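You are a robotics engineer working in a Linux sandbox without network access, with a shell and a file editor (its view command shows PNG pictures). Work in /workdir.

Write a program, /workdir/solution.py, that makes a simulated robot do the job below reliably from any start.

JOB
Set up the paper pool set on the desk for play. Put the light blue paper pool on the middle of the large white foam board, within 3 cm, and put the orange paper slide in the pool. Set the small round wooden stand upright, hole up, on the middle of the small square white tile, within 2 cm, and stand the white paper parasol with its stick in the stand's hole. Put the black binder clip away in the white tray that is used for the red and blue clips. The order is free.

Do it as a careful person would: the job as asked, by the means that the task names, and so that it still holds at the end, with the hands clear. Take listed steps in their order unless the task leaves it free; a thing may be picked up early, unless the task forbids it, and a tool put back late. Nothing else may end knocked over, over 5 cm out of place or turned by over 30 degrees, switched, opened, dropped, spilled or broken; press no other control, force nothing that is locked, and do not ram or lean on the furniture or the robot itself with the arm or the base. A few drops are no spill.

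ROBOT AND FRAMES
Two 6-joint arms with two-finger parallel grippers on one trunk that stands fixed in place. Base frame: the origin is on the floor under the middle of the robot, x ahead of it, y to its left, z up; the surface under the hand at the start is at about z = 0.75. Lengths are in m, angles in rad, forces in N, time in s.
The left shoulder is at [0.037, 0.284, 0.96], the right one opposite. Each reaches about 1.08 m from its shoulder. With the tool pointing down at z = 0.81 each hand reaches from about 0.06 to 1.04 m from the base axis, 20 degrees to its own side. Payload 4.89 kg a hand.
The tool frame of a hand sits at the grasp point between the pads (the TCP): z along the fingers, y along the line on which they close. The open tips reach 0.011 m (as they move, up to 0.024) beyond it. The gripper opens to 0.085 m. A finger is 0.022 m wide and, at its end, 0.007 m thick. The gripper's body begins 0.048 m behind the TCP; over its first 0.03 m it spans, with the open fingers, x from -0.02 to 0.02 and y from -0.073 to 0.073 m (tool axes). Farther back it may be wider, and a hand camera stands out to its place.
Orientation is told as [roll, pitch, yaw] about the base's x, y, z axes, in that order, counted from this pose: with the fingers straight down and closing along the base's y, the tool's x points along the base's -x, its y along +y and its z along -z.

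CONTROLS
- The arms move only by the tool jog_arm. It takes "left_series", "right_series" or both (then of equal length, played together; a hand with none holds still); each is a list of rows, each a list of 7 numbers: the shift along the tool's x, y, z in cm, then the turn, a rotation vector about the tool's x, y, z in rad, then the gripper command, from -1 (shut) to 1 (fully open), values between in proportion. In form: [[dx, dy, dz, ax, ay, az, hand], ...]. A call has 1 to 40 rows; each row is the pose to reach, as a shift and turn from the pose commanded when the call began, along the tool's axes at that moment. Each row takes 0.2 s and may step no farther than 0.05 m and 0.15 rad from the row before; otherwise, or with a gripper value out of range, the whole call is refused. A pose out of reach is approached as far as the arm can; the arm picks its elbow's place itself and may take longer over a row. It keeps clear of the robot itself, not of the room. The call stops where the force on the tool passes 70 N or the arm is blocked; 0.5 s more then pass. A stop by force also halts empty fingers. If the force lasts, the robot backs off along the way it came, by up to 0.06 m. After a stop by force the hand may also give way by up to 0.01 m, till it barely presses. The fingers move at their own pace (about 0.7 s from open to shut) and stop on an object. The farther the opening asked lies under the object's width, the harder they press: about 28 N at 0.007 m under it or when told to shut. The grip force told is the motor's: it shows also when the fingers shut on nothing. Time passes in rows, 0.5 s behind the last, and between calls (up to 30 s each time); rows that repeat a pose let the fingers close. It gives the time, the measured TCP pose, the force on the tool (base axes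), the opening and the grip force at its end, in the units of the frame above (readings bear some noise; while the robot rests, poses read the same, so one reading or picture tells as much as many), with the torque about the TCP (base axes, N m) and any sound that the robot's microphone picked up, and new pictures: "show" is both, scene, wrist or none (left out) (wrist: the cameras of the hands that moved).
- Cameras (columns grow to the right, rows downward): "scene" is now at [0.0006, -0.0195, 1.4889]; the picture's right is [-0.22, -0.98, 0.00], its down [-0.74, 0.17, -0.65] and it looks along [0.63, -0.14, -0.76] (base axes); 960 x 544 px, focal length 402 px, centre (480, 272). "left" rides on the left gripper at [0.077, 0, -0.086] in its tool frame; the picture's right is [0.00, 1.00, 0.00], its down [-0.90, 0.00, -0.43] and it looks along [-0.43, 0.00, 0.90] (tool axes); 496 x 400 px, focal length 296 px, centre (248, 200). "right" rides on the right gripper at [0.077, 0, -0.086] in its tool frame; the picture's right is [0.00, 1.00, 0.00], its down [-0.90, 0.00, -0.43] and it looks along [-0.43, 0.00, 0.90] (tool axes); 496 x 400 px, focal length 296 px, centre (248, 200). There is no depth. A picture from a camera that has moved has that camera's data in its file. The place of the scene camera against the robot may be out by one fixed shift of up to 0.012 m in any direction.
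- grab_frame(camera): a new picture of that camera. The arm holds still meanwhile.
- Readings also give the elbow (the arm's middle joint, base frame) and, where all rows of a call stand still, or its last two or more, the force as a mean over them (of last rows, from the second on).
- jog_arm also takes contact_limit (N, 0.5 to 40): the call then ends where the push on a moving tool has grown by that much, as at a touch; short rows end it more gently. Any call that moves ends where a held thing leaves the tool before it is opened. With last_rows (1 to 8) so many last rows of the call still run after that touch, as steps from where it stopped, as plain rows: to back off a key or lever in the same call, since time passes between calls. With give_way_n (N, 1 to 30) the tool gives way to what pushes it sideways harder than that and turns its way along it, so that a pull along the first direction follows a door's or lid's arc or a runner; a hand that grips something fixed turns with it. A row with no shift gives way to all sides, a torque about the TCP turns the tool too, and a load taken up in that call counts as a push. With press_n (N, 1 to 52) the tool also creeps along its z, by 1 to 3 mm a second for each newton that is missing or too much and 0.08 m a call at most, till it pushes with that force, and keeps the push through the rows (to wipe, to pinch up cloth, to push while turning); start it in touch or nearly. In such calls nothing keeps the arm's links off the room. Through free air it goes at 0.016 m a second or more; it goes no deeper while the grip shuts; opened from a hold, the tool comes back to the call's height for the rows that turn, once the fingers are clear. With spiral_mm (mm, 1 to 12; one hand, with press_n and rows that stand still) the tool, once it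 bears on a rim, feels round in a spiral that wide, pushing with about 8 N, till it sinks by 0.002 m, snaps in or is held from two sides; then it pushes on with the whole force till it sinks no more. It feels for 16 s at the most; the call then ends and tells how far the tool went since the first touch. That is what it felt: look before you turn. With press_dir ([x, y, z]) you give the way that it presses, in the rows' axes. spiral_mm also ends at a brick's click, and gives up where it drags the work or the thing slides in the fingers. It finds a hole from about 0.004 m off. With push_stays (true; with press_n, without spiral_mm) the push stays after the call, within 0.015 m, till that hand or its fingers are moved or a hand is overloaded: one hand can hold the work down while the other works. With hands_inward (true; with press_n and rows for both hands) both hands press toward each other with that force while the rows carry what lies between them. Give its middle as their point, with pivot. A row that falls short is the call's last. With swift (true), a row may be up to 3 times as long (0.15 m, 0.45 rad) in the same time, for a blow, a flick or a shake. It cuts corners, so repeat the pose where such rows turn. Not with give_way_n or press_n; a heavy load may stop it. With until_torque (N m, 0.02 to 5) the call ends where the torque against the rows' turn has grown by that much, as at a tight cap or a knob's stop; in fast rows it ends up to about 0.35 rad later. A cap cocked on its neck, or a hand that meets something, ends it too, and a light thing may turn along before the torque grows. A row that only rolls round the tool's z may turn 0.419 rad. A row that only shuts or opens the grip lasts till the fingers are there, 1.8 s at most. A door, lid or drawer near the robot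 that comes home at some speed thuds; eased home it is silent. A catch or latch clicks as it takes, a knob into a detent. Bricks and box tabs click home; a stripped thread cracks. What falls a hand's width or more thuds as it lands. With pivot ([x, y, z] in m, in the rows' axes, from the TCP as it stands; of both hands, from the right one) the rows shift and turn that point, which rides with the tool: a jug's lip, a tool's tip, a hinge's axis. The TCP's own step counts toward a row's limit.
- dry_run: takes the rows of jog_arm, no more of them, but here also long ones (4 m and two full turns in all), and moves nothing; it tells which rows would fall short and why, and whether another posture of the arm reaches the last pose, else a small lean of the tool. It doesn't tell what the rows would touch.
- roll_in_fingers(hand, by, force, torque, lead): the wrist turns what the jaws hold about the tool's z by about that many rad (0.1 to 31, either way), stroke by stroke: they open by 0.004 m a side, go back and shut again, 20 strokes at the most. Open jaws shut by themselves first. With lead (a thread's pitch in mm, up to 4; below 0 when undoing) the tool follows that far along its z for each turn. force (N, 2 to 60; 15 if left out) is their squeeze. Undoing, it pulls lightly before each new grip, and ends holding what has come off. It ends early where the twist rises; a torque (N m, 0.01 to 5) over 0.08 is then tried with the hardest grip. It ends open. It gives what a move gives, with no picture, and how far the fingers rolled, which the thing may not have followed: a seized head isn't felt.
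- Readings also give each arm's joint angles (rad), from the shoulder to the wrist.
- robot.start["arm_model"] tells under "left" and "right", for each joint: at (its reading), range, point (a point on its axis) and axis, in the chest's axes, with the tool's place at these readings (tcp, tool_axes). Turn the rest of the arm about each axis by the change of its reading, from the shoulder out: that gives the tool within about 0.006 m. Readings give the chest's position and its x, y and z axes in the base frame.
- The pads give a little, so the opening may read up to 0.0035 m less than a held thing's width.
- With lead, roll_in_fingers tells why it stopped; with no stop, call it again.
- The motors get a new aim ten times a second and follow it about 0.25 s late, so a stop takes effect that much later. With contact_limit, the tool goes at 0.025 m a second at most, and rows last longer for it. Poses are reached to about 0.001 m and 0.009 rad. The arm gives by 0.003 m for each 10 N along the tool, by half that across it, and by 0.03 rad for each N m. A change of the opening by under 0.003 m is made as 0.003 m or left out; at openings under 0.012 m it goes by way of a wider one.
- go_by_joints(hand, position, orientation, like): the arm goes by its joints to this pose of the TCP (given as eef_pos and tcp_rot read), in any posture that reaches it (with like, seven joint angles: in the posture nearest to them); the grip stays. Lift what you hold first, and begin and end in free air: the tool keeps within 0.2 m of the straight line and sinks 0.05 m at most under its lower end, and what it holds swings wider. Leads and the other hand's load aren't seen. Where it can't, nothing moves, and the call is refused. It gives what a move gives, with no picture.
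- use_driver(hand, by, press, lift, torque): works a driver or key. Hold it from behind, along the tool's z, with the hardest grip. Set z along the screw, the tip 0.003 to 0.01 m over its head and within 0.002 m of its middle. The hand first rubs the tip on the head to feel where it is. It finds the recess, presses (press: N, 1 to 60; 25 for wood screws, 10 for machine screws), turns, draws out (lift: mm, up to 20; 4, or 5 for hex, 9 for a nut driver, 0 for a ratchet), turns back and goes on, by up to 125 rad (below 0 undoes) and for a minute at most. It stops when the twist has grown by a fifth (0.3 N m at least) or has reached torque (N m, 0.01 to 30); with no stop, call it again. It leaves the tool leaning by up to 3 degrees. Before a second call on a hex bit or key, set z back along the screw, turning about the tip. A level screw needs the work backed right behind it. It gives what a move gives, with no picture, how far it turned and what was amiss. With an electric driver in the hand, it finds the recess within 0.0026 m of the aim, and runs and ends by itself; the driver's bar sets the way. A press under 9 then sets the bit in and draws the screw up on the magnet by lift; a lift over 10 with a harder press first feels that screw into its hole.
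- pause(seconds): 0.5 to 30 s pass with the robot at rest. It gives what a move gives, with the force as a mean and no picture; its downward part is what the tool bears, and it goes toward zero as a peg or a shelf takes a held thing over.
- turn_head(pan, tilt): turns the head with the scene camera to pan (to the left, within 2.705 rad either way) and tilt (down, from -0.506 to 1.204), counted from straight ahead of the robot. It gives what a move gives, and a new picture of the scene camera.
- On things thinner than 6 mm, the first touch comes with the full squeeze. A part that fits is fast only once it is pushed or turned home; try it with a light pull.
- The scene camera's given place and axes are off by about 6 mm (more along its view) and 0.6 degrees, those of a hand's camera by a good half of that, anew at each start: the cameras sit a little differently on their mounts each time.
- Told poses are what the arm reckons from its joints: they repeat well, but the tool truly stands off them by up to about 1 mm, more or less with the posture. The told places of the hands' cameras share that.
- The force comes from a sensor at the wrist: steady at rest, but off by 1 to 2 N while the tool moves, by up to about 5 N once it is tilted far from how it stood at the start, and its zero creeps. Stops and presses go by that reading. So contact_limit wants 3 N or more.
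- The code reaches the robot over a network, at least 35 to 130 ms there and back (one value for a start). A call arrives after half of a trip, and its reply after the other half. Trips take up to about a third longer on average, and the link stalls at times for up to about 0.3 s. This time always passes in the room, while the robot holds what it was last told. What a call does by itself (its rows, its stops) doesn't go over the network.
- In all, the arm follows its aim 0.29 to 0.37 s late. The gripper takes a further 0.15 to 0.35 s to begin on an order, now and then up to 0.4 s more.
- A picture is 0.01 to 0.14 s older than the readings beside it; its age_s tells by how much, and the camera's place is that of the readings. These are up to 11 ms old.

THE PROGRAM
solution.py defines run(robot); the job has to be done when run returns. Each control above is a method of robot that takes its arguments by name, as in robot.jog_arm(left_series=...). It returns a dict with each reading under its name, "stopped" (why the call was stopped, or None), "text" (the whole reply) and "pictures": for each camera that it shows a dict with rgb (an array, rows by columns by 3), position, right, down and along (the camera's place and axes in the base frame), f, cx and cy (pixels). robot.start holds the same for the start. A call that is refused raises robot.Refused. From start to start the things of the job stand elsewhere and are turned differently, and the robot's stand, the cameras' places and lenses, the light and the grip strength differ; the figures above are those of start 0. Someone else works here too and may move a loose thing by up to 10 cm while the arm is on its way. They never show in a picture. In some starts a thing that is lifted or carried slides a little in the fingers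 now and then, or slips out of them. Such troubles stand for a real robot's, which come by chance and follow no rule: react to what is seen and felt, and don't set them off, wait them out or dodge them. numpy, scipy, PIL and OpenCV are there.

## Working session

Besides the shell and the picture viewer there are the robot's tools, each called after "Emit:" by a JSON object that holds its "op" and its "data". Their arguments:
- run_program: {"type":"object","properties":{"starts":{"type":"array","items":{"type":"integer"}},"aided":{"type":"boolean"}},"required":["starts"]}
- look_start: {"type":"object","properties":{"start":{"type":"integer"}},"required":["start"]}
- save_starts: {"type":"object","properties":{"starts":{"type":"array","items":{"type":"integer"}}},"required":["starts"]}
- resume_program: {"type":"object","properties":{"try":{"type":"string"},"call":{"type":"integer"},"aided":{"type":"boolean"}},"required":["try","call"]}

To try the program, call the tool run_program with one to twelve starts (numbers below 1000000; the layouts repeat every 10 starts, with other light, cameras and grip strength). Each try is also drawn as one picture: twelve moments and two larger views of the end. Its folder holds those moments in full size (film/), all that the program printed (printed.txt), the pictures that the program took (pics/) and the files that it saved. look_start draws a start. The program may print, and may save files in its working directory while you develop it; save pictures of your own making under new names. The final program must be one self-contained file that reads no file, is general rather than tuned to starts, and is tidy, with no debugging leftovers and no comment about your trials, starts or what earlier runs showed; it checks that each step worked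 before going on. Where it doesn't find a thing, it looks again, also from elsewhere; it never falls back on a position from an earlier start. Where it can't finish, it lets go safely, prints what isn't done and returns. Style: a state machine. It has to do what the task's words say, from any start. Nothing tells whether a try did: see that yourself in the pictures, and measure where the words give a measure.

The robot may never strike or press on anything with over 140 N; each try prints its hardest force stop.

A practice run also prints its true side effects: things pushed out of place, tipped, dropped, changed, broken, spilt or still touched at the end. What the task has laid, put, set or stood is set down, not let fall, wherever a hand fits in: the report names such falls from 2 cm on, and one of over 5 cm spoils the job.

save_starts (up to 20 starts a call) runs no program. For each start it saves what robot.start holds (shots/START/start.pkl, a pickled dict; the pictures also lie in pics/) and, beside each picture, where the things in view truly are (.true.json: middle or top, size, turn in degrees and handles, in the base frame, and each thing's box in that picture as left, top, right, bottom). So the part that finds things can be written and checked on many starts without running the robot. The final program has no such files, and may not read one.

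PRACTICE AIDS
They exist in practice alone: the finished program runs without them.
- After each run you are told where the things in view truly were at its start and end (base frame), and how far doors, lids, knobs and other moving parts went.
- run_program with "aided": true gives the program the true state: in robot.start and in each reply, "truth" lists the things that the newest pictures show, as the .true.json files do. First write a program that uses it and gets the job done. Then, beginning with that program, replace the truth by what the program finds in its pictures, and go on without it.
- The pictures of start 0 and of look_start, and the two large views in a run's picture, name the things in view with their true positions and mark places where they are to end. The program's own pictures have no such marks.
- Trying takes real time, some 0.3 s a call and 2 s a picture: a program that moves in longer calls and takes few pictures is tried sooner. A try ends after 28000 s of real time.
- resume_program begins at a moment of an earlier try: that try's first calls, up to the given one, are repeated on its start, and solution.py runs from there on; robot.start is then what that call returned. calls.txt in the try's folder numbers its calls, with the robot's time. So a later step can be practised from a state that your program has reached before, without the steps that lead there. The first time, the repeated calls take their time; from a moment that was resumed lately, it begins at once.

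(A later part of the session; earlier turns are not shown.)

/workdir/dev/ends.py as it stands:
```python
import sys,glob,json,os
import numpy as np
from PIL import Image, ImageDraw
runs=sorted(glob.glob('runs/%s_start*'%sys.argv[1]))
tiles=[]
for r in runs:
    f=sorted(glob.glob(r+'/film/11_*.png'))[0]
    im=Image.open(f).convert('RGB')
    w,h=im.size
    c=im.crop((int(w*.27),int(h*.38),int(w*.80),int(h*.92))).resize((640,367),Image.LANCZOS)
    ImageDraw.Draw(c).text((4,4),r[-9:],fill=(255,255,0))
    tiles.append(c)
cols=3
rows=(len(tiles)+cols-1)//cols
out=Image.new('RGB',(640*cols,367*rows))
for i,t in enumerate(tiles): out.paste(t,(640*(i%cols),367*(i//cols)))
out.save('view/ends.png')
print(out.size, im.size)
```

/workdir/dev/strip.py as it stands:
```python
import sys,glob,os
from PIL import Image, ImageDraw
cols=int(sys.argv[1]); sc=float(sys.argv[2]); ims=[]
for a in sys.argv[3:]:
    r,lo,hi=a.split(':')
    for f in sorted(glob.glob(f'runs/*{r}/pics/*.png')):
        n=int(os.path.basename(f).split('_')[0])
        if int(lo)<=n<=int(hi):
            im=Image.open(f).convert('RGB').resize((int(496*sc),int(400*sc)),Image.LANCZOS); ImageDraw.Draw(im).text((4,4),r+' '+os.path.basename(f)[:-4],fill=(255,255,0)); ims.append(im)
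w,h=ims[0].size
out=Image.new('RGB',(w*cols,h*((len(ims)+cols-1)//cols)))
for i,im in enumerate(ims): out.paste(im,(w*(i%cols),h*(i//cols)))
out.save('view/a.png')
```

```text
truly, at the end (base frame, m): binder clip middle [0.562, -0.236, 0.762], turned 117.0 degrees; clip tray middle [0.563, -0.227, 0.761], turned 88.0 degrees; paper pool middle [0.584, 0.051, 0.772], turned 91.0 degrees; foam base board top [0.58, 0.05, 0.755], turned -90.0 degrees; paper slide middle [0.567, 0.044, 0.767], its own corners [[0.583, 0.114, 0.764], [0.545, 0.112, 0.764], [0.556, -0.004, 0.756], [0.584, -0.002, 0.756]], 73% lying open; wooden parasol stand middle [0.772, -0.197, 0.769], turned -127.0 degrees; drip tile middle [0.773, -0.195, 0.753], turned 99.0 degrees; paper parasol middle [0.767, -0.203, 0.817], turned -28.0 degrees; parasol stand hole top [0.772, -0.197, 0.76], turned -127.0 degrees; paper swim ring middle [0.73, -0.485, 0.75], its own corners [[0.719, -0.474, 0.75], [0.719, -0.496, 0.75], [0.741, -0.496, 0.75], [0.741, -0.475, 0.75]], 100% lying open; paper swim ring middle [0.735, -0.415, 0.75], its own corners [[0.724, -0.404, 0.75], [0.724, -0.426, 0.75], [0.746, -0.426, 0.75], [0.746, -0.404, 0.75]], 100% lying open; red binder clip jaw middle [0.562, -0.284, 0.762], turned to -0.0 degrees (shut 0.0, open 38.0); binder clip middle [0.562, -0.282, 0.762], turned 102.0 degrees; craft paper sheet middle [0.815, 0.555, 0.75], its own corners [[0.708, 0.625, 0.751], [0.713, 0.477, 0.75], [0.923, 0.485, 0.75], [0.917, 0.632, 0.75]], 100% lying open
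truly, parts that move: red binder clip upper wire turns from 0 (shut) to 160 (open) degrees: -0 at the start, -0 to -0 on the way, -0 at the end; red binder clip jaw turns from 0 (shut) to 38 (open) degrees: -0 at the start, -0 to -0 on the way, -0 at the end; red binder clip lower wire turns from 0 (shut) to 160 (open) degrees: -0 at the start, -0 to -0 on the way, -0 at the end; blue binder clip upper wire turns from 0 (shut) to 160 (open) degrees: -0 at the start, -0 to -0 on the way, -0 at the end; blue binder clip jaw turns from 0 (shut) to 38 (open) degrees: -0 at the start, -0 to -0 on the way, -0 at the end; blue binder clip lower wire turns from 0 (shut) to 160 (open) degrees: -0 at the start, -0 to -0 on the way, -0 at the end; black binder clip upper wire turns from 0 (shut) to 160 (open) degrees: -0 at the start, -0 to -0 on the way, -0 at the end; black binder clip jaw turns from 0 (shut) to 38 (open) degrees: -0 at the start, -0 to -0 on the way, -0 at the end
PICK: the pool is no longer where it was seen
done: put the pool on the middle of the board
done: put the slide in the pool
done: put the black clip in the tray
done: set the stand upright on the middle of the tile
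done: stand the parasol in the stand's hole

start 5896: the program ran to its end; ended at 280 s after 143 calls; force stops 0; side effects: none; picture: runs/016_start5896/film.png
truly, at the start (base frame, m): binder clip middle [0.739, -0.17, 0.758], turned -176.0 degrees; clip tray middle [0.497, -0.348, 0.761], turned 174.0 degrees; paper pool middle [0.914, 0.212, 0.767], turned -43.0 degrees; foam base board top [0.53, 0.1, 0.755], turned -90.0 degrees; paper slide middle [0.756, 0.013, 0.761], its own corners [[0.7, 0.058, 0.758], [0.685, 0.023, 0.758], [0.794, -0.018, 0.75], [0.805, 0.007, 0.75]], 75% lying open; wooden parasol stand middle [0.74, -0.068, 0.763], turned 160.0 degrees; drip tile middle [0.671, -0.282, 0.753], turned 105.0 degrees; paper parasol middle [0.862, -0.176, 0.774], turned -75.0 degrees; parasol stand hole top [0.74, -0.068, 0.754], turned 160.0 degrees; paper swim ring middle [0.685, -0.365, 0.75], its own corners [[0.674, -0.354, 0.75], [0.674, -0.376, 0.75], [0.696, -0.376, 0.75], [0.696, -0.354, 0.75]], 100% lying open; black binder clip upper wire middle [0.732, -0.171, 0.766], turned to -0.0 degrees (shut 0.0, open 160.0); black binder clip jaw middle [0.741, -0.17, 0.758], turned to -0.0 degrees (shut 0.0, open 38.0); black binder clip lower wire middle [0.727, -0.171, 0.751], turned to -0.0 degrees (shut 0.0, open 160.0); red binder clip jaw middle [0.554, -0.353, 0.762], turned to -0.0 degrees (shut 0.0, open 38.0); paper swim ring middle [0.68, -0.435, 0.75], its own corners [[0.669, -0.424, 0.75], [0.669, -0.446, 0.75], [0.691, -0.446, 0.75], [0.691, -0.425, 0.75]], 100% lying open; binder clip middle [0.552, -0.353, 0.762], turned -172.0 degrees
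truly, at the end (base frame, m): binder clip middle [0.515, -0.349, 0.762], turned 174.0 degrees; clip tray middle [0.497, -0.348, 0.761], turned 174.0 degrees; paper pool middle [0.528, 0.096, 0.772], turned -92.0 degrees; foam base board top [0.531, 0.099, 0.755], turned -90.0 degrees; paper slide middle [0.509, 0.091, 0.767], its own corners [[0.528, 0.16, 0.764], [0.49, 0.16, 0.764], [0.494, 0.044, 0.756], [0.522, 0.044, 0.756]], 68% lying open; wooden parasol stand middle [0.67, -0.282, 0.769], turned 166.0 degrees; drip tile middle [0.671, -0.282, 0.753], turned 105.0 degrees; paper parasol middle [0.669, -0.281, 0.817], turned -47.0 degrees; parasol stand hole top [0.67, -0.282, 0.76], turned 166.0 degrees; blue binder clip upper wire middle [0.466, -0.344, 0.77], turned to -0.0 degrees (shut 0.0, open 160.0); black binder clip upper wire middle [0.509, -0.348, 0.771], turned to -0.0 degrees (shut 0.0, open 160.0); blue binder clip jaw middle [0.474, -0.348, 0.762], turned to -0.0 degrees (shut 0.0, open 38.0); red binder clip upper wire middle [0.545, -0.354, 0.77], turned to -0.0 degrees (shut 0.0, open 160.0); binder clip middle [0.472, -0.347, 0.762], turned 153.0 degrees; black binder clip jaw middle [0.517, -0.349, 0.762], turned to -0.0 degrees (shut 0.0, open 38.0); black binder clip lower wire middle [0.503, -0.348, 0.755], turned to -0.0 degrees (shut 0.0, open 160.0)
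truly, parts that move: black binder clip upper wire turns from 0 (shut) to 160 (open) degrees: -0 at the start, -0 to -0 on the way, -0 at the end; black binder clip jaw turns from 0 (shut) to 38 (open) degrees: -0 at the start, -0 to -0 on the way, -0 at the end; black binder clip lower wire turns from 0 (shut) to 160 (open) degrees: -0 at the start, -0 to -0 on the way, -0 at the end; red binder clip jaw turns from 0 (shut) to 38 (open) degrees: -0 at the start, -0 to -0 on the way, -0 at the end; blue binder clip jaw turns from 0 (shut) to 38 (open) degrees: -0 at the start, -0 to -0 on the way, -0 at the end; blue binder clip upper wire turns from 0 (shut) to 160 (open) degrees: -0 at the start, -0 to -0 on the way, -0 at the end; red binder clip upper wire turns from 0 (shut) to 160 (open) degrees: -0 at the start, -0 to -0 on the way, -0 at the end; blue binder clip lower wire turns from 0 (shut) to 160 (open) degrees: -0 at the start, -0 to -0 on the way, -0 at the end
done: put the pool on the middle of the board
done: put the slide in the pool
done: put the black clip in the tray
done: set the stand upright on the middle of the tile
done: stand the parasol in the stand's hole

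start 5907: the program ran to its end; ended at 384 s after 187 calls; force stops 0; side effects: none; picture: runs/016_start5907/film.png
truly, at the start (base frame, m): binder clip middle [0.781, -0.252, 0.758], turned -170.0 degrees; clip tray middle [0.558, -0.388, 0.761], turned 51.0 degrees; paper pool middle [0.846, 0.147, 0.767], turned -125.0 degrees; foam base board top [0.58, 0.05, 0.755], turned -90.0 degrees; paper slide middle [0.806, -0.037, 0.761], its own corners [[0.75, 0.008, 0.758], [0.735, -0.027, 0.758], [0.844, -0.068, 0.75], [0.855, -0.043, 0.75]], 75% lying open; wooden parasol stand middle [0.754, -0.333, 0.763], turned -161.0 degrees; drip tile middle [0.751, -0.121, 0.753], turned 166.0 degrees; paper parasol middle [0.912, -0.226, 0.774], turned -75.0 degrees; parasol stand hole top [0.754, -0.333, 0.754], turned -161.0 degrees; foam base board middle [0.58, 0.05, 0.752], turned -90.0 degrees; blue binder clip upper wire middle [0.578, -0.365, 0.77], turned to -0.0 degrees (shut 0.0, open 160.0); blue binder clip jaw middle [0.571, -0.369, 0.762], turned to -0.0 degrees (shut 0.0, open 38.0); binder clip middle [0.573, -0.368, 0.762], turned 30.0 degrees; blue binder clip lower wire middle [0.583, -0.362, 0.755], turned to -0.0 degrees (shut 0.0, open 160.0); black binder clip upper wire middle [0.774, -0.253, 0.766], turned to -0.0 degrees (shut 0.0, open 160.0); paper swim ring middle [0.735, -0.415, 0.75], its own corners [[0.724, -0.404, 0.75], [0.724, -0.426, 0.75], [0.746, -0.426, 0.75], [0.746, -0.404, 0.75]], 100% lying open
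truly, at the end (base frame, m): binder clip middle [0.547, -0.4, 0.762], turned 65.0 degrees; clip tray middle [0.558, -0.388, 0.761], turned 51.0 degrees; paper pool middle [0.579, 0.048, 0.772], turned -91.0 degrees; foam base board top [0.581, 0.05, 0.755], turned -90.0 degrees; paper slide middle [0.561, 0.044, 0.767], its own corners [[0.58, 0.113, 0.764], [0.541, 0.113, 0.764], [0.548, -0.003, 0.756], [0.576, -0.003, 0.756]], 77% lying open; wooden parasol stand middle [0.749, -0.123, 0.769], turned -161.0 degrees; drip tile middle [0.751, -0.121, 0.753], turned 166.0 degrees; paper parasol middle [0.747, -0.123, 0.817], turned -28.0 degrees; parasol stand hole top [0.749, -0.123, 0.76], turned -161.0 degrees; red binder clip jaw middle [0.523, -0.433, 0.762], turned to -0.0 degrees (shut 0.0, open 38.0); red binder clip upper wire middle [0.527, -0.425, 0.77], turned to -0.0 degrees (shut 0.0, open 160.0); binder clip middle [0.524, -0.431, 0.762], turned 65.0 degrees; black binder clip jaw middle [0.546, -0.402, 0.762], turned to -0.0 degrees (shut 0.0, open 38.0); black binder clip upper wire middle [0.55, -0.394, 0.77], turned to -0.0 degrees (shut 0.0, open 160.0); blue binder clip jaw middle [0.571, -0.368, 0.762], turned to -0.0 degrees (shut 0.0, open 38.0); blue binder clip upper wire middle [0.579, -0.364, 0.77], turned to -0.0 degrees (shut 0.0, open 160.0)
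truly, parts that move: blue binder clip upper wire turns from 0 (shut) to 160 (open) degrees: -0 at the start, -0 to -0 on the way, -0 at the end; blue binder clip jaw turns from 0 (shut) to 38 (open) degrees: -0 at the start, -0 to -0 on the way, -0 at the end; blue binder clip lower wire turns from 0 (shut) to 160 (open) degrees: -0 at the start, -0 to -0 on the way, -0 at the end; black binder clip upper wire turns from 0 (shut) to 160 (open) degrees: -0 at the start, -0 to -0 on the way, -0 at the end; black binder clip jaw turns from 0 (shut) to 38 (open) degrees: -0 at the start, -0 to -0 on the way, -0 at the end; red binder clip lower wire turns from 0 (shut) to 160 (open) degrees: -0 at the start, -0 to -0 on the way, -0 at the end; red binder clip jaw turns from 0 (shut) to 38 (open) degrees: -0 at the start, -0 to -0 on the way, -0 at the end; red binder clip upper wire turns from 0 (shut) to 160 (open) degrees: -0 at the start, -0 to -0 on the way, -0 at the end
PICK: the pool is no longer where it was seen
SET_DOWN: the black clip met something above its place
done: put the pool on the middle of the board
done: put the slide in the pool
done: put the black clip in the tray
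done: set the stand upright on the middle of the tile
done: stand the parasol in the stand's hole

start 6018: the program ran to its end; ended at 334 s after 152 calls; force stops 0; side effects: none; picture: runs/016_start6018/film.png
truly, at the start (base frame, m): clip tray middle [0.464, -0.14, 0.761], turned -76.0 degrees; paper pool middle [0.812, 0.278, 0.767], turned 92.0 degrees; foam base board top [0.53, 0.15, 0.755], turned -90.0 degrees; paper slide middle [0.756, 0.063, 0.761], its own corners [[0.7, 0.108, 0.758], [0.685, 0.073, 0.758], [0.794, 0.032, 0.75], [0.805, 0.057, 0.75]], 75% lying open; wooden parasol stand middle [0.651, -0.16, 0.763], turned 92.0 degrees; drip tile middle [0.594, -0.254, 0.753], turned -172.0 degrees; paper parasol middle [0.862, -0.126, 0.774], turned -75.0 degrees; parasol stand hole top [0.651, -0.16, 0.754], turned 92.0 degrees; foam base board middle [0.53, 0.15, 0.752], turned -90.0 degrees; paper swim ring middle [0.685, -0.315, 0.75], its own corners [[0.674, -0.304, 0.75], [0.674, -0.326, 0.75], [0.696, -0.326, 0.75], [0.696, -0.304, 0.75]], 100% lying open; paper swim ring middle [0.68, -0.385, 0.75], its own corners [[0.669, -0.374, 0.75], [0.669, -0.396, 0.75], [0.691, -0.396, 0.75], [0.691, -0.375, 0.75]], 100% lying open; black binder clip upper wire middle [0.752, -0.212, 0.766], turned to -0.0 degrees (shut 0.0, open 160.0); black binder clip jaw middle [0.744, -0.21, 0.758], turned to -0.0 degrees (shut 0.0, open 38.0); blue binder clip upper wire middle [0.471, -0.171, 0.77], turned to -0.0 degrees (shut 0.0, open 160.0); blue binder clip jaw middle [0.472, -0.162, 0.762], turned to -0.0 degrees (shut 0.0, open 38.0); binder clip middle [0.472, -0.164, 0.762], turned -97.0 degrees
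truly, at the end (base frame, m): binder clip middle [0.461, -0.127, 0.762], turned -62.0 degrees; clip tray middle [0.464, -0.14, 0.761], turned -76.0 degrees; paper pool middle [0.533, 0.152, 0.772], turned 90.0 degrees; foam base board top [0.53, 0.15, 0.755], turned -90.0 degrees; paper slide middle [0.548, 0.146, 0.767], its own corners [[0.568, 0.215, 0.764], [0.529, 0.216, 0.764], [0.533, 0.099, 0.756], [0.561, 0.099, 0.756]], 69% lying open; wooden parasol stand middle [0.592, -0.25, 0.769], turned 93.0 degrees; drip tile middle [0.594, -0.254, 0.753], turned -172.0 degrees; paper parasol middle [0.591, -0.249, 0.817], turned -46.0 degrees; parasol stand hole top [0.592, -0.25, 0.76], turned 93.0 degrees; craft paper sheet middle [0.765, 0.655, 0.75], its own corners [[0.658, 0.725, 0.751], [0.663, 0.577, 0.75], [0.873, 0.585, 0.75], [0.867, 0.732, 0.75]], 100% lying open; paper swim ring middle [0.68, -0.385, 0.75], its own corners [[0.669, -0.374, 0.75], [0.669, -0.396, 0.75], [0.691, -0.396, 0.75], [0.691, -0.375, 0.75]], 100% lying open; craft paper sheet middle [0.762, 0.485, 0.75], its own corners [[0.661, 0.564, 0.75], [0.653, 0.416, 0.75], [0.863, 0.405, 0.75], [0.871, 0.553, 0.75]], 100% lying open
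truly, parts that move: black binder clip upper wire turns from 0 (shut) to 160 (open) degrees: -0 at the start, -0 to -0 on the way, -0 at the end; black binder clip jaw turns from 0 (shut) to 38 (open) degrees: -0 at the start, -0 to -0 on the way, -0 at the end; blue binder clip upper wire turns from 0 (shut) to 160 (open) degrees: -0 at the start, -0 to -0 on the way, -0 at the end; blue binder clip jaw turns from 0 (shut) to 38 (open) degrees: -0 at the start, -0 to -0 on the way, -0 at the end; blue binder clip lower wire turns from 0 (shut) to 160 (open) degrees: -0 at the start, -0 to -0 on the way, -0 at the end; red binder clip jaw turns from 0 (shut) to 38 (open) degrees: -0 at the start, -0 to -0 on the way, -0 at the end; red binder clip upper wire turns from 0 (shut) to 160 (open) degrees: -0 at the start, -0 to -0 on the way, -0 at the end; red binder clip lower wire turns from 0 (shut) to 160 (open) degrees: -0 at the start, -0 to -0 on the way, -0 at the end
done: put the pool on the middle of the board
done: put the slide in the pool
done: put the black clip in the tray
done: set the stand upright on the middle of the tile
done: stand the parasol in the stand's hole

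start 6129: the program ran to its end; ended at 335 s after 165 calls; force stops 0; side effects: none; picture: runs/016_start6129/film.png
truly, at the start (base frame, m): binder clip middle [0.705, -0.159, 0.758], turned -16.0 degrees; clip tray middle [0.561, -0.379, 0.761], turned -92.0 degrees; paper pool middle [0.834, 0.179, 0.767], turned 141.0 degrees; foam base board top [0.58, 0.05, 0.755], turned -90.0 degrees; paper slide middle [0.806, -0.037, 0.761], its own corners [[0.75, 0.008, 0.758], [0.735, -0.027, 0.758], [0.844, -0.068, 0.75], [0.855, -0.043, 0.75]], 75% lying open; wooden parasol stand middle [0.755, -0.307, 0.763], turned 37.0 degrees; drip tile middle [0.65, -0.231, 0.753], turned -14.0 degrees; paper parasol middle [0.912, -0.226, 0.774], turned -75.0 degrees; parasol stand hole top [0.755, -0.307, 0.754], turned 37.0 degrees; blue binder clip upper wire middle [0.559, -0.41, 0.77], turned to -0.0 degrees (shut 0.0, open 160.0); red binder clip upper wire middle [0.563, -0.33, 0.77], turned to -0.0 degrees (shut 0.0, open 160.0); blue binder clip jaw middle [0.563, -0.402, 0.762], turned to -0.0 degrees (shut 0.0, open 38.0); binder clip middle [0.562, -0.404, 0.762], turned -113.0 degrees; blue binder clip lower wire middle [0.557, -0.415, 0.755], turned to -0.0 degrees (shut 0.0, open 160.0); red binder clip jaw middle [0.561, -0.322, 0.762], turned to -0.0 degrees (shut 0.0, open 38.0); binder clip middle [0.562, -0.324, 0.762], turned -78.0 degrees
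truly, at the end (base frame, m): binder clip middle [0.563, -0.366, 0.762], turned -78.0 degrees; clip tray middle [0.561, -0.379, 0.761], turned -92.0 degrees; paper pool middle [0.584, 0.052, 0.772], turned 90.0 degrees; foam base board top [0.58, 0.05, 0.755], turned -90.0 degrees; paper slide middle [0.566, 0.044, 0.767], its own corners [[0.583, 0.114, 0.764], [0.545, 0.113, 0.764], [0.552, -0.003, 0.756], [0.58, -0.003, 0.756]], 73% lying open; wooden parasol stand middle [0.649, -0.231, 0.769], turned 35.0 degrees; drip tile middle [0.65, -0.231, 0.753], turned -14.0 degrees; paper parasol middle [0.641, -0.229, 0.816], turned -38.0 degrees; parasol stand hole top [0.649, -0.231, 0.76], turned 35.0 degrees; blue binder clip upper wire middle [0.559, -0.41, 0.77], turned to -0.0 degrees (shut 0.0, open 160.0); blue binder clip lower wire middle [0.557, -0.415, 0.755], turned to -0.0 degrees (shut 0.0, open 160.0); binder clip middle [0.562, -0.404, 0.762], turned -113.0 degrees; blue binder clip jaw middle [0.563, -0.402, 0.762], turned to -0.0 degrees (shut 0.0, open 38.0); black binder clip upper wire middle [0.565, -0.373, 0.77], turned to -0.0 degrees (shut 0.0, open 160.0); black binder clip lower wire middle [0.566, -0.378, 0.755], turned to -0.0 degrees (shut 0.0, open 160.0); black binder clip jaw middle [0.563, -0.364, 0.762], turned to -0.0 degrees (shut 0.0, open 38.0)
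truly, parts that move: blue binder clip upper wire turns from 0 (shut) to 160 (open) degrees: -0 at the start, -0 to -0 on the way, -0 at the end; red binder clip upper wire turns from 0 (shut) to 160 (open) degrees: -0 at the start, -0 to -0 on the way, -0 at the end; blue binder clip jaw turns from 0 (shut) to 38 (open) degrees: -0 at the start, -0 to -0 on the way, -0 at the end; blue binder clip lower wire turns from 0 (shut) to 160 (open) degrees: -0 at the start, -0 to -0 on the way, -0 at the end; red binder clip jaw turns from 0 (shut) to 38 (open) degrees: -0 at the start, -0 to -0 on the way, -0 at the end; red binder clip lower wire turns from 0 (shut) to 160 (open) degrees: -0 at the start, -0 to -0 on the way, -0 at the end; black binder clip upper wire turns from 0 (shut) to 160 (open) degrees: -0 at the start, -0 to -0 on the way, -0 at the end; black binder clip jaw turns from 0 (shut) to 38 (open) degrees: -0 at the start, -0 to -0 on the way, -0 at the end
CARRY: the right arm did not arrive: stopped in row 5 (right hand): the held thing left the tool; the commanded pose is now the measured one
done: put the pool on the middle of the board
done: put the slide in the pool
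done: put the black clip in the tray
done: set the stand upright on the middle of the tile
done: stand the parasol in the stand's hole
```

```bash
cd /workdir && python dev/ends.py 016 && ls runs/016_start5907/pics/*.png | xargs -n1 basename | sed 's/.png//' | tr '\n' ' '; echo; ls runs/016_start6129/pics/*.png | xargs -n1 basename | sed 's/.png//'| tr '\n' ' '; echo; cat dev/mock.py | head -90; export OMP_NUM_THREADS=1; python dev/mock.py 6 0.05 2 2>&1 | tail -30
```

```text
(1920, 1468) (640, 400)
000_left 000_right 000_scene 004_right 007_right 011_left 014_left 016_left 019_left 021_left 024_left 030_left 032_left 035_left 038_left 041_left 044_left 046_left 049_left 055_left 063_left 065_left 067_left 070_left 072_left 074_left 081_left 088_left 092_right 094_right 097_right 099_right 101_right 107_right 118_right 121_right 123_right 126_right 128_right 130_right 132_right 138_right 145_right 148_right 150_right 152_right 154_right 156_right 162_right 169_right 170_right 172_right 175_right 178_right 180_right 189_left 191_left 196_left 198_left 201_left 208_right 211_right 213_right 215_right 217_right 219_right 220_right 223_right 
000_left 000_right 000_scene 004_right 007_right 011_left 014_left 016_left 019_left 021_left 024_left 026_left 033_left 040_left 043_left 045_left 048_left 050_left 053_left 060_left 068_left 072_right 074_right 077_right 079_right 081_right 088_right 095_right 097_right 100_right 102_right 105_right 107_right 116_right 119_right 121_right 124_right 126_right 128_right 131_right 136_right 143_right 144_right 146_right 150_right 152_right 154_right 164_left 166_left 168_left 171_left 177_left 184_right 187_right 189_right 191_right 193_right 195_right 196_right 199_right 
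# mock.py n_runs noise : runs solution.py against a kinematic fake world with random failures; looks for crashes
import sys,os,io,contextlib,traceback,collections
exec(open('dev/lib.py').read())
src=open('solution.py').read(); G={'__name__':'sol'}; os.makedirs('/tmp/mock',exist_ok=True)
TR={s:{k.name:(v.place,v.yaw) for k,v in truths(s).items()} for s in range(10)}; ST={s:Rb(s).start for s in range(10)}
os.chdir('/tmp/mock'); exec(compile(src,'/workdir/solution.py','exec'),G); globals().update({k:v for k,v in G.items() if not k.startswith('__')})
HELD={'pool':.0015,'slide':.0011,'black clip':.032,'stand':.022,'parasol':.0032}
class Refused(Exception): pass
class Fake:
    Refused=Refused
    def __init__(s,n,rng,p):
        s.start=ST[n]; s.rng,s.p=rng,p; s.n=0; s.hold={}; s.standing=False
        s.w={t:Find(t,TR[n][t.name][0].copy(),TR[n][t.name][1],0.8) for t in THINGS}
        s.st={k:v for k,v in s.start.items() if k!='pictures'}
    def bad(s,k=1): return s.rng.random()<s.p*k
    def pose(s,h): return Pose(np.array(s.st[h+'_eef_pos']),Rotation.from_euler('xyz',s.st[h+'_tcp_rot']).as_matrix()@TOOL_DOWN)
    def drop(s,h,fell):
        t,rel=s.hold.pop(h); P=s.pose(h)@rel
        if t is PARASOL and not fell and (P@LYING).R[2,2]>0.95: s.standing=True; return
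        po=t.postures[s.rng.integers(len(t.postures))] if fell else t
        if abs(P.R[2,2])<0.9: P=P@s.w[t].thing.righting.inverse()
        s.w[t]=Find(po,np.r_[P.p[:2]+fell*s.rng.normal(0,0.02,2),DESK],heading_of(P.R[:,0])+fell*s.rng.normal(),0.8)
    def jog_arm(s,contact_limit=None,**k):
        s.n+=1; assert s.n<6000,'endless'
        (key,rows),=k.items(); h=key.split('_')[0]; P=s.pose(h); stop=None; last=(np.zeros(3),Rotation.identity())
        assert 1<=len(rows)<=40
        for r in rows:
            cur=(np.array(r[:3])/100,Rotation.from_rotvec(r[3:6]))
            if np.linalg.norm(cur[0]-last[0])>0.05 or (last[1].inv()*cur[1]).magnitude()>0.15: STAT['REFUSED step']+=1; raise Refused('row too long %.3f %.3f'%(np.linalg.norm(cur[0]-last[0]),(last[1].inv()*cur[1]).magnitude()))
            last=cur
        r=rows[-1]; slip=h in s.hold and s.bad()
        if slip or s.bad(0.3 if contact_limit else 0.03): r=rows[s.rng.integers(len(rows))]; stop='stopped'
        Q=P@Pose(np.array(r[:3])/100,Rotation.from_rotvec(r[3:6]).as_matrix())
        s.st[h+'_eef_pos']=list(Q.p); s.st[h+'_tcp_rot']=list(Rotation.from_matrix(Q.R@TOOL_DOWN.T).as_euler('xyz'))
        gap=(r[6]+1)/2*.085
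        if h in s.hold and (slip or gap>0): s.drop(h,slip)
        if gap==0 and h not in s.hold and s.st[h+'_finger_gap']>0.019 and not slip and not s.bad():
            t=min((POOL,SLIDE,CLIP,STAND,PARASOL),key=lambda t:np.linalg.norm(s.w[t].body-Q.points(np.array([0,0,.02])),axis=1).min()-0.005*(t is SLIDE))
            s.hold[h]=(t,Q.inverse()@s.w[t].pose)
        s.st[h+'_finger_gap']=HELD[s.hold[h][0].name] if h in s.hold else gap
        return dict(s.st,stopped=stop,text='',clock=s.n)
    def grab_frame(s,camera): s.n+=1; return {'pictures':{camera:None},'clock':s.n}
class Pic:
    def hide(s,c): pass
    def values(s,name,p): return np.full(len(p),{'pale':1-W.bad(),'white':1-W.bad(),'cyan':1-W.bad(),'coloured':float(len(p)>100)*(np.arange(len(p))%20==0)}.get(name,0.0),float)
def f_search(p,t,area,z):
    f=W.w.get(t.kind)
    if not f or f.thing is not t or W.bad(2) or (t.kind is PARASOL and W.standing) or not ((f.place[:2]>area[0])&(f.place[:2]<area[1])).all(): return []
    return [f._replace(place=np.r_[f.place[:2],z],score=0.4 if W.bad(2) else 0.8)]
def f_sight(p,parts,o,reach):
    fit=0.1 if W.bad(0.3) else 0.7
    if parts[0] is CANOPY: fit=0.7*(W.standing and not W.bad(2))
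    return np.eye(3)[:2]@turn(unit(W.rng.normal(size=3)),1),W.rng.normal(0,0.0005,2),fit
G['search']=f_search; G['refine']=lambda p,t,pl,y,*a:Find(t,pl,y,0.1 if W.bad(0.5) else 0.8); G['wires_behind']=lambda p,f:f; G['sight']=f_sight
HandCamera.__init__=lambda c,a:(setattr(c,'arm',a),setattr(c,'shift',np.zeros(3)))[0]; HandCamera.correct=lambda c,s:Pic()
STAT=collections.Counter()
for k in range(int(sys.argv[1])):
    W=Fake(k%10,np.random.default_rng(k+int(sys.argv[3]) if len(sys.argv)>3 else k),float(sys.argv[2])); out=io.StringIO()
    try:
        with contextlib.redirect_stdout(out): G['run'](W)
    except Exception: print('CRASH',k); traceback.print_exc(limit=-3)
    L=out.getvalue().splitlines(); STAT['all done' if sum(l.startswith('done') for l in L)==5 else 'not all']+=1; STAT['still holding']+=bool(W.hold)
    for l in L:
        if not l.startswith('done'): STAT[l[:70]]+=1
for k,v in sorted(STAT.items()): print(v,k)
1 CARRY: the pool is no longer where it was seen
2 CARRY: the right arm did not arrive: stopped
1 CARRY: the tile is no longer where it was seen
1 INSERT: the parasol is not seen in the fingers
1 INSERT: the right arm did not arrive: stopped
1 INSERT: the stand is no longer where it was seen
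2 NOT done: stand the parasol in the stand's hole
14 PICK: no arm can move the parasol from where it is
1 PICK: the jaws did not take the black clip
1 PICK: the jaws did not take the slide
1 PICK: the jaws did not take the stand
1 PICK: the left arm did not arrive: stopped
1 PICK: the pool is no longer where it was seen
1 RECOVER: the left arm did not arrive: stopped
1 RECOVER: the right arm did not arrive: stopped
1 SET_DOWN: the slide met something above its place
4 all done
2 not all
0 still holding
```

View /workdir/view/ends.png

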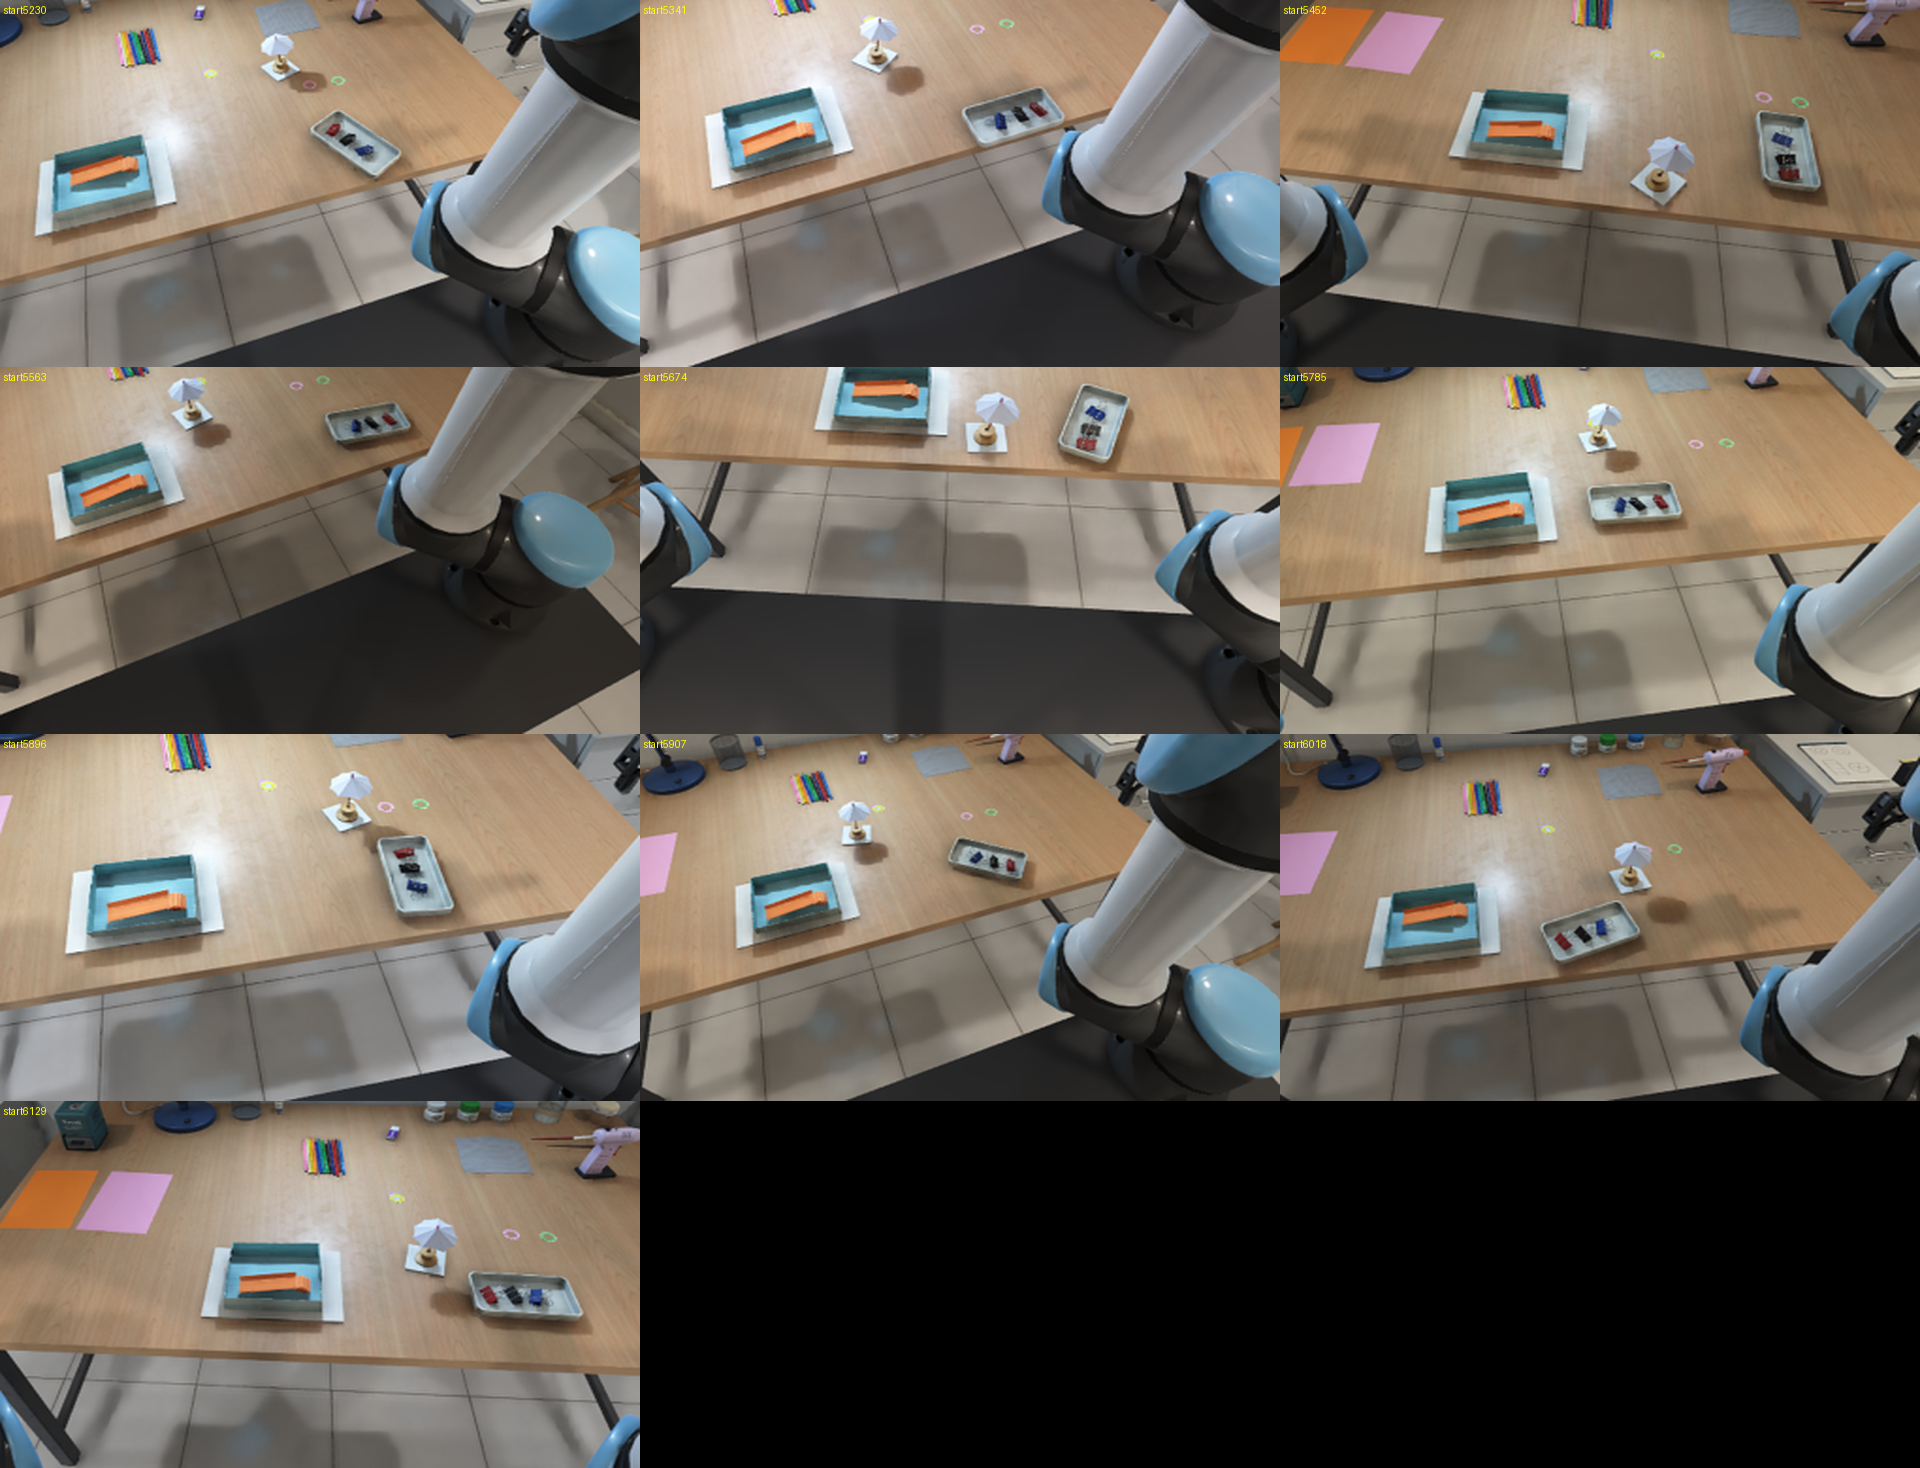

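```bash
cd /workdir && python dev/strip.py 5 0.75 5907:92:138 6129:102:131
```

```text
(no output)
```

View /workdir/view/a.png

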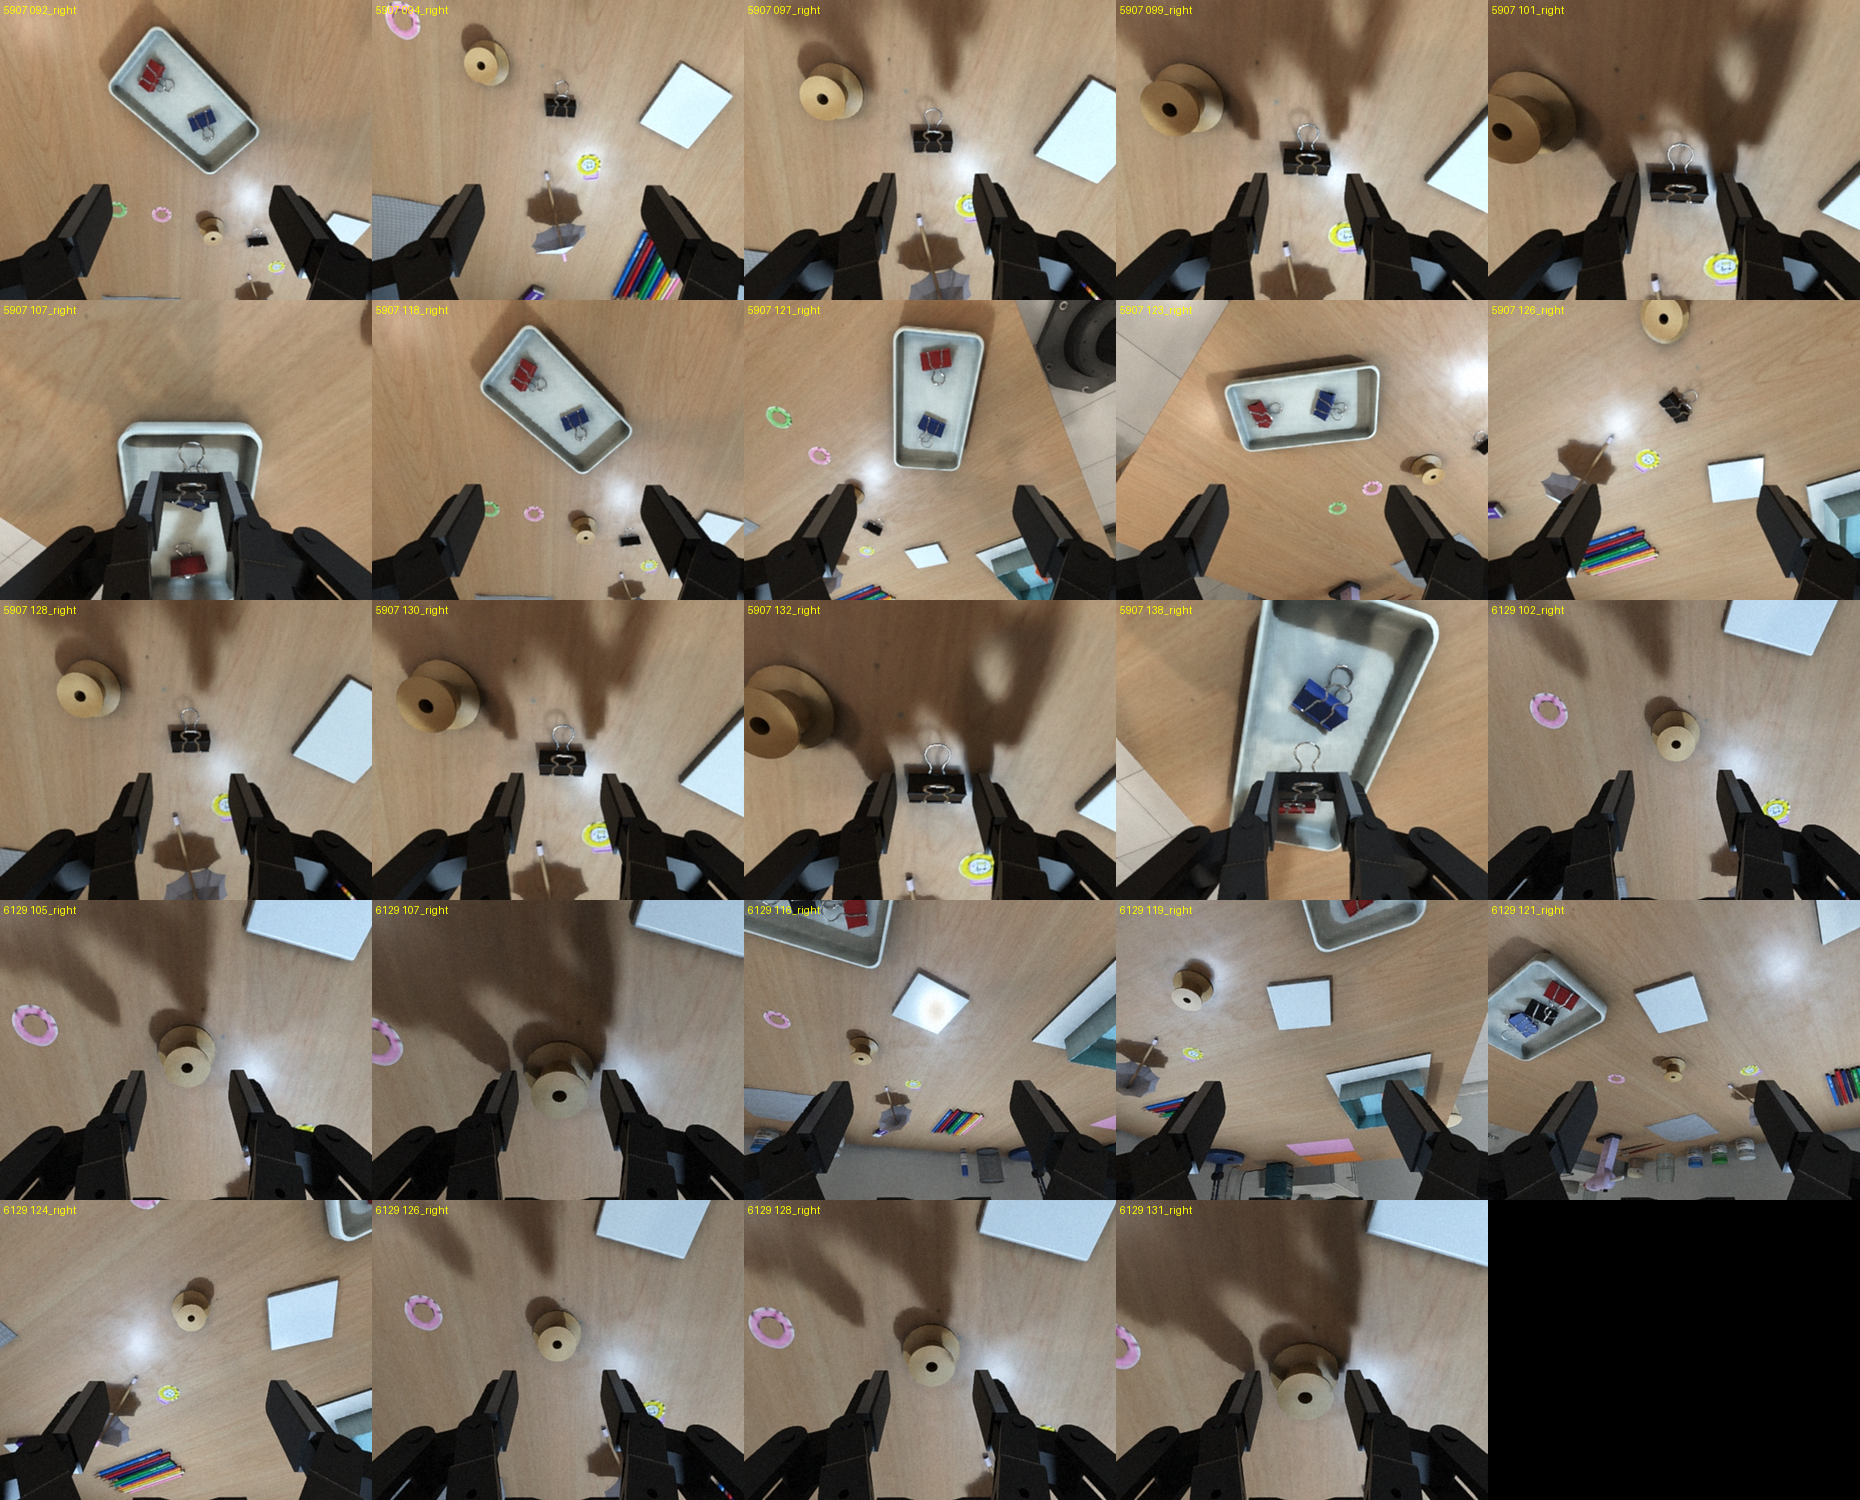

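Emit:
{"op": "save_starts", "data": {"starts": [5230,5341,5452,5563,5674,5785,5896,5907,6018,6129]}}

```text
shots/5230: start.pkl, pics/000_scene.true.json, pics/000_right.true.json, pics/000_left.true.json
shots/5341: start.pkl, pics/000_scene.true.json, pics/000_right.true.json, pics/000_left.true.json
shots/5452: start.pkl, pics/000_scene.true.json, pics/000_right.true.json, pics/000_left.true.json
shots/5563: start.pkl, pics/000_scene.true.json, pics/000_right.true.json, pics/000_left.true.json
shots/5674: start.pkl, pics/000_scene.true.json, pics/000_right.true.json, pics/000_left.true.json
shots/5785: start.pkl, pics/000_scene.true.json, pics/000_right.true.json, pics/000_left.true.json
shots/5896: start.pkl, pics/000_scene.true.json, pics/000_right.true.json, pics/000_left.true.json
shots/5907: start.pkl, pics/000_scene.true.json, pics/000_right.true.json, pics/000_left.true.json
shots/6018: start.pkl, pics/000_scene.true.json, pics/000_right.true.json, pics/000_left.true.json
shots/6129: start.pkl, pics/000_scene.true.json, pics/000_right.true.json, pics/000_left.true.json
```

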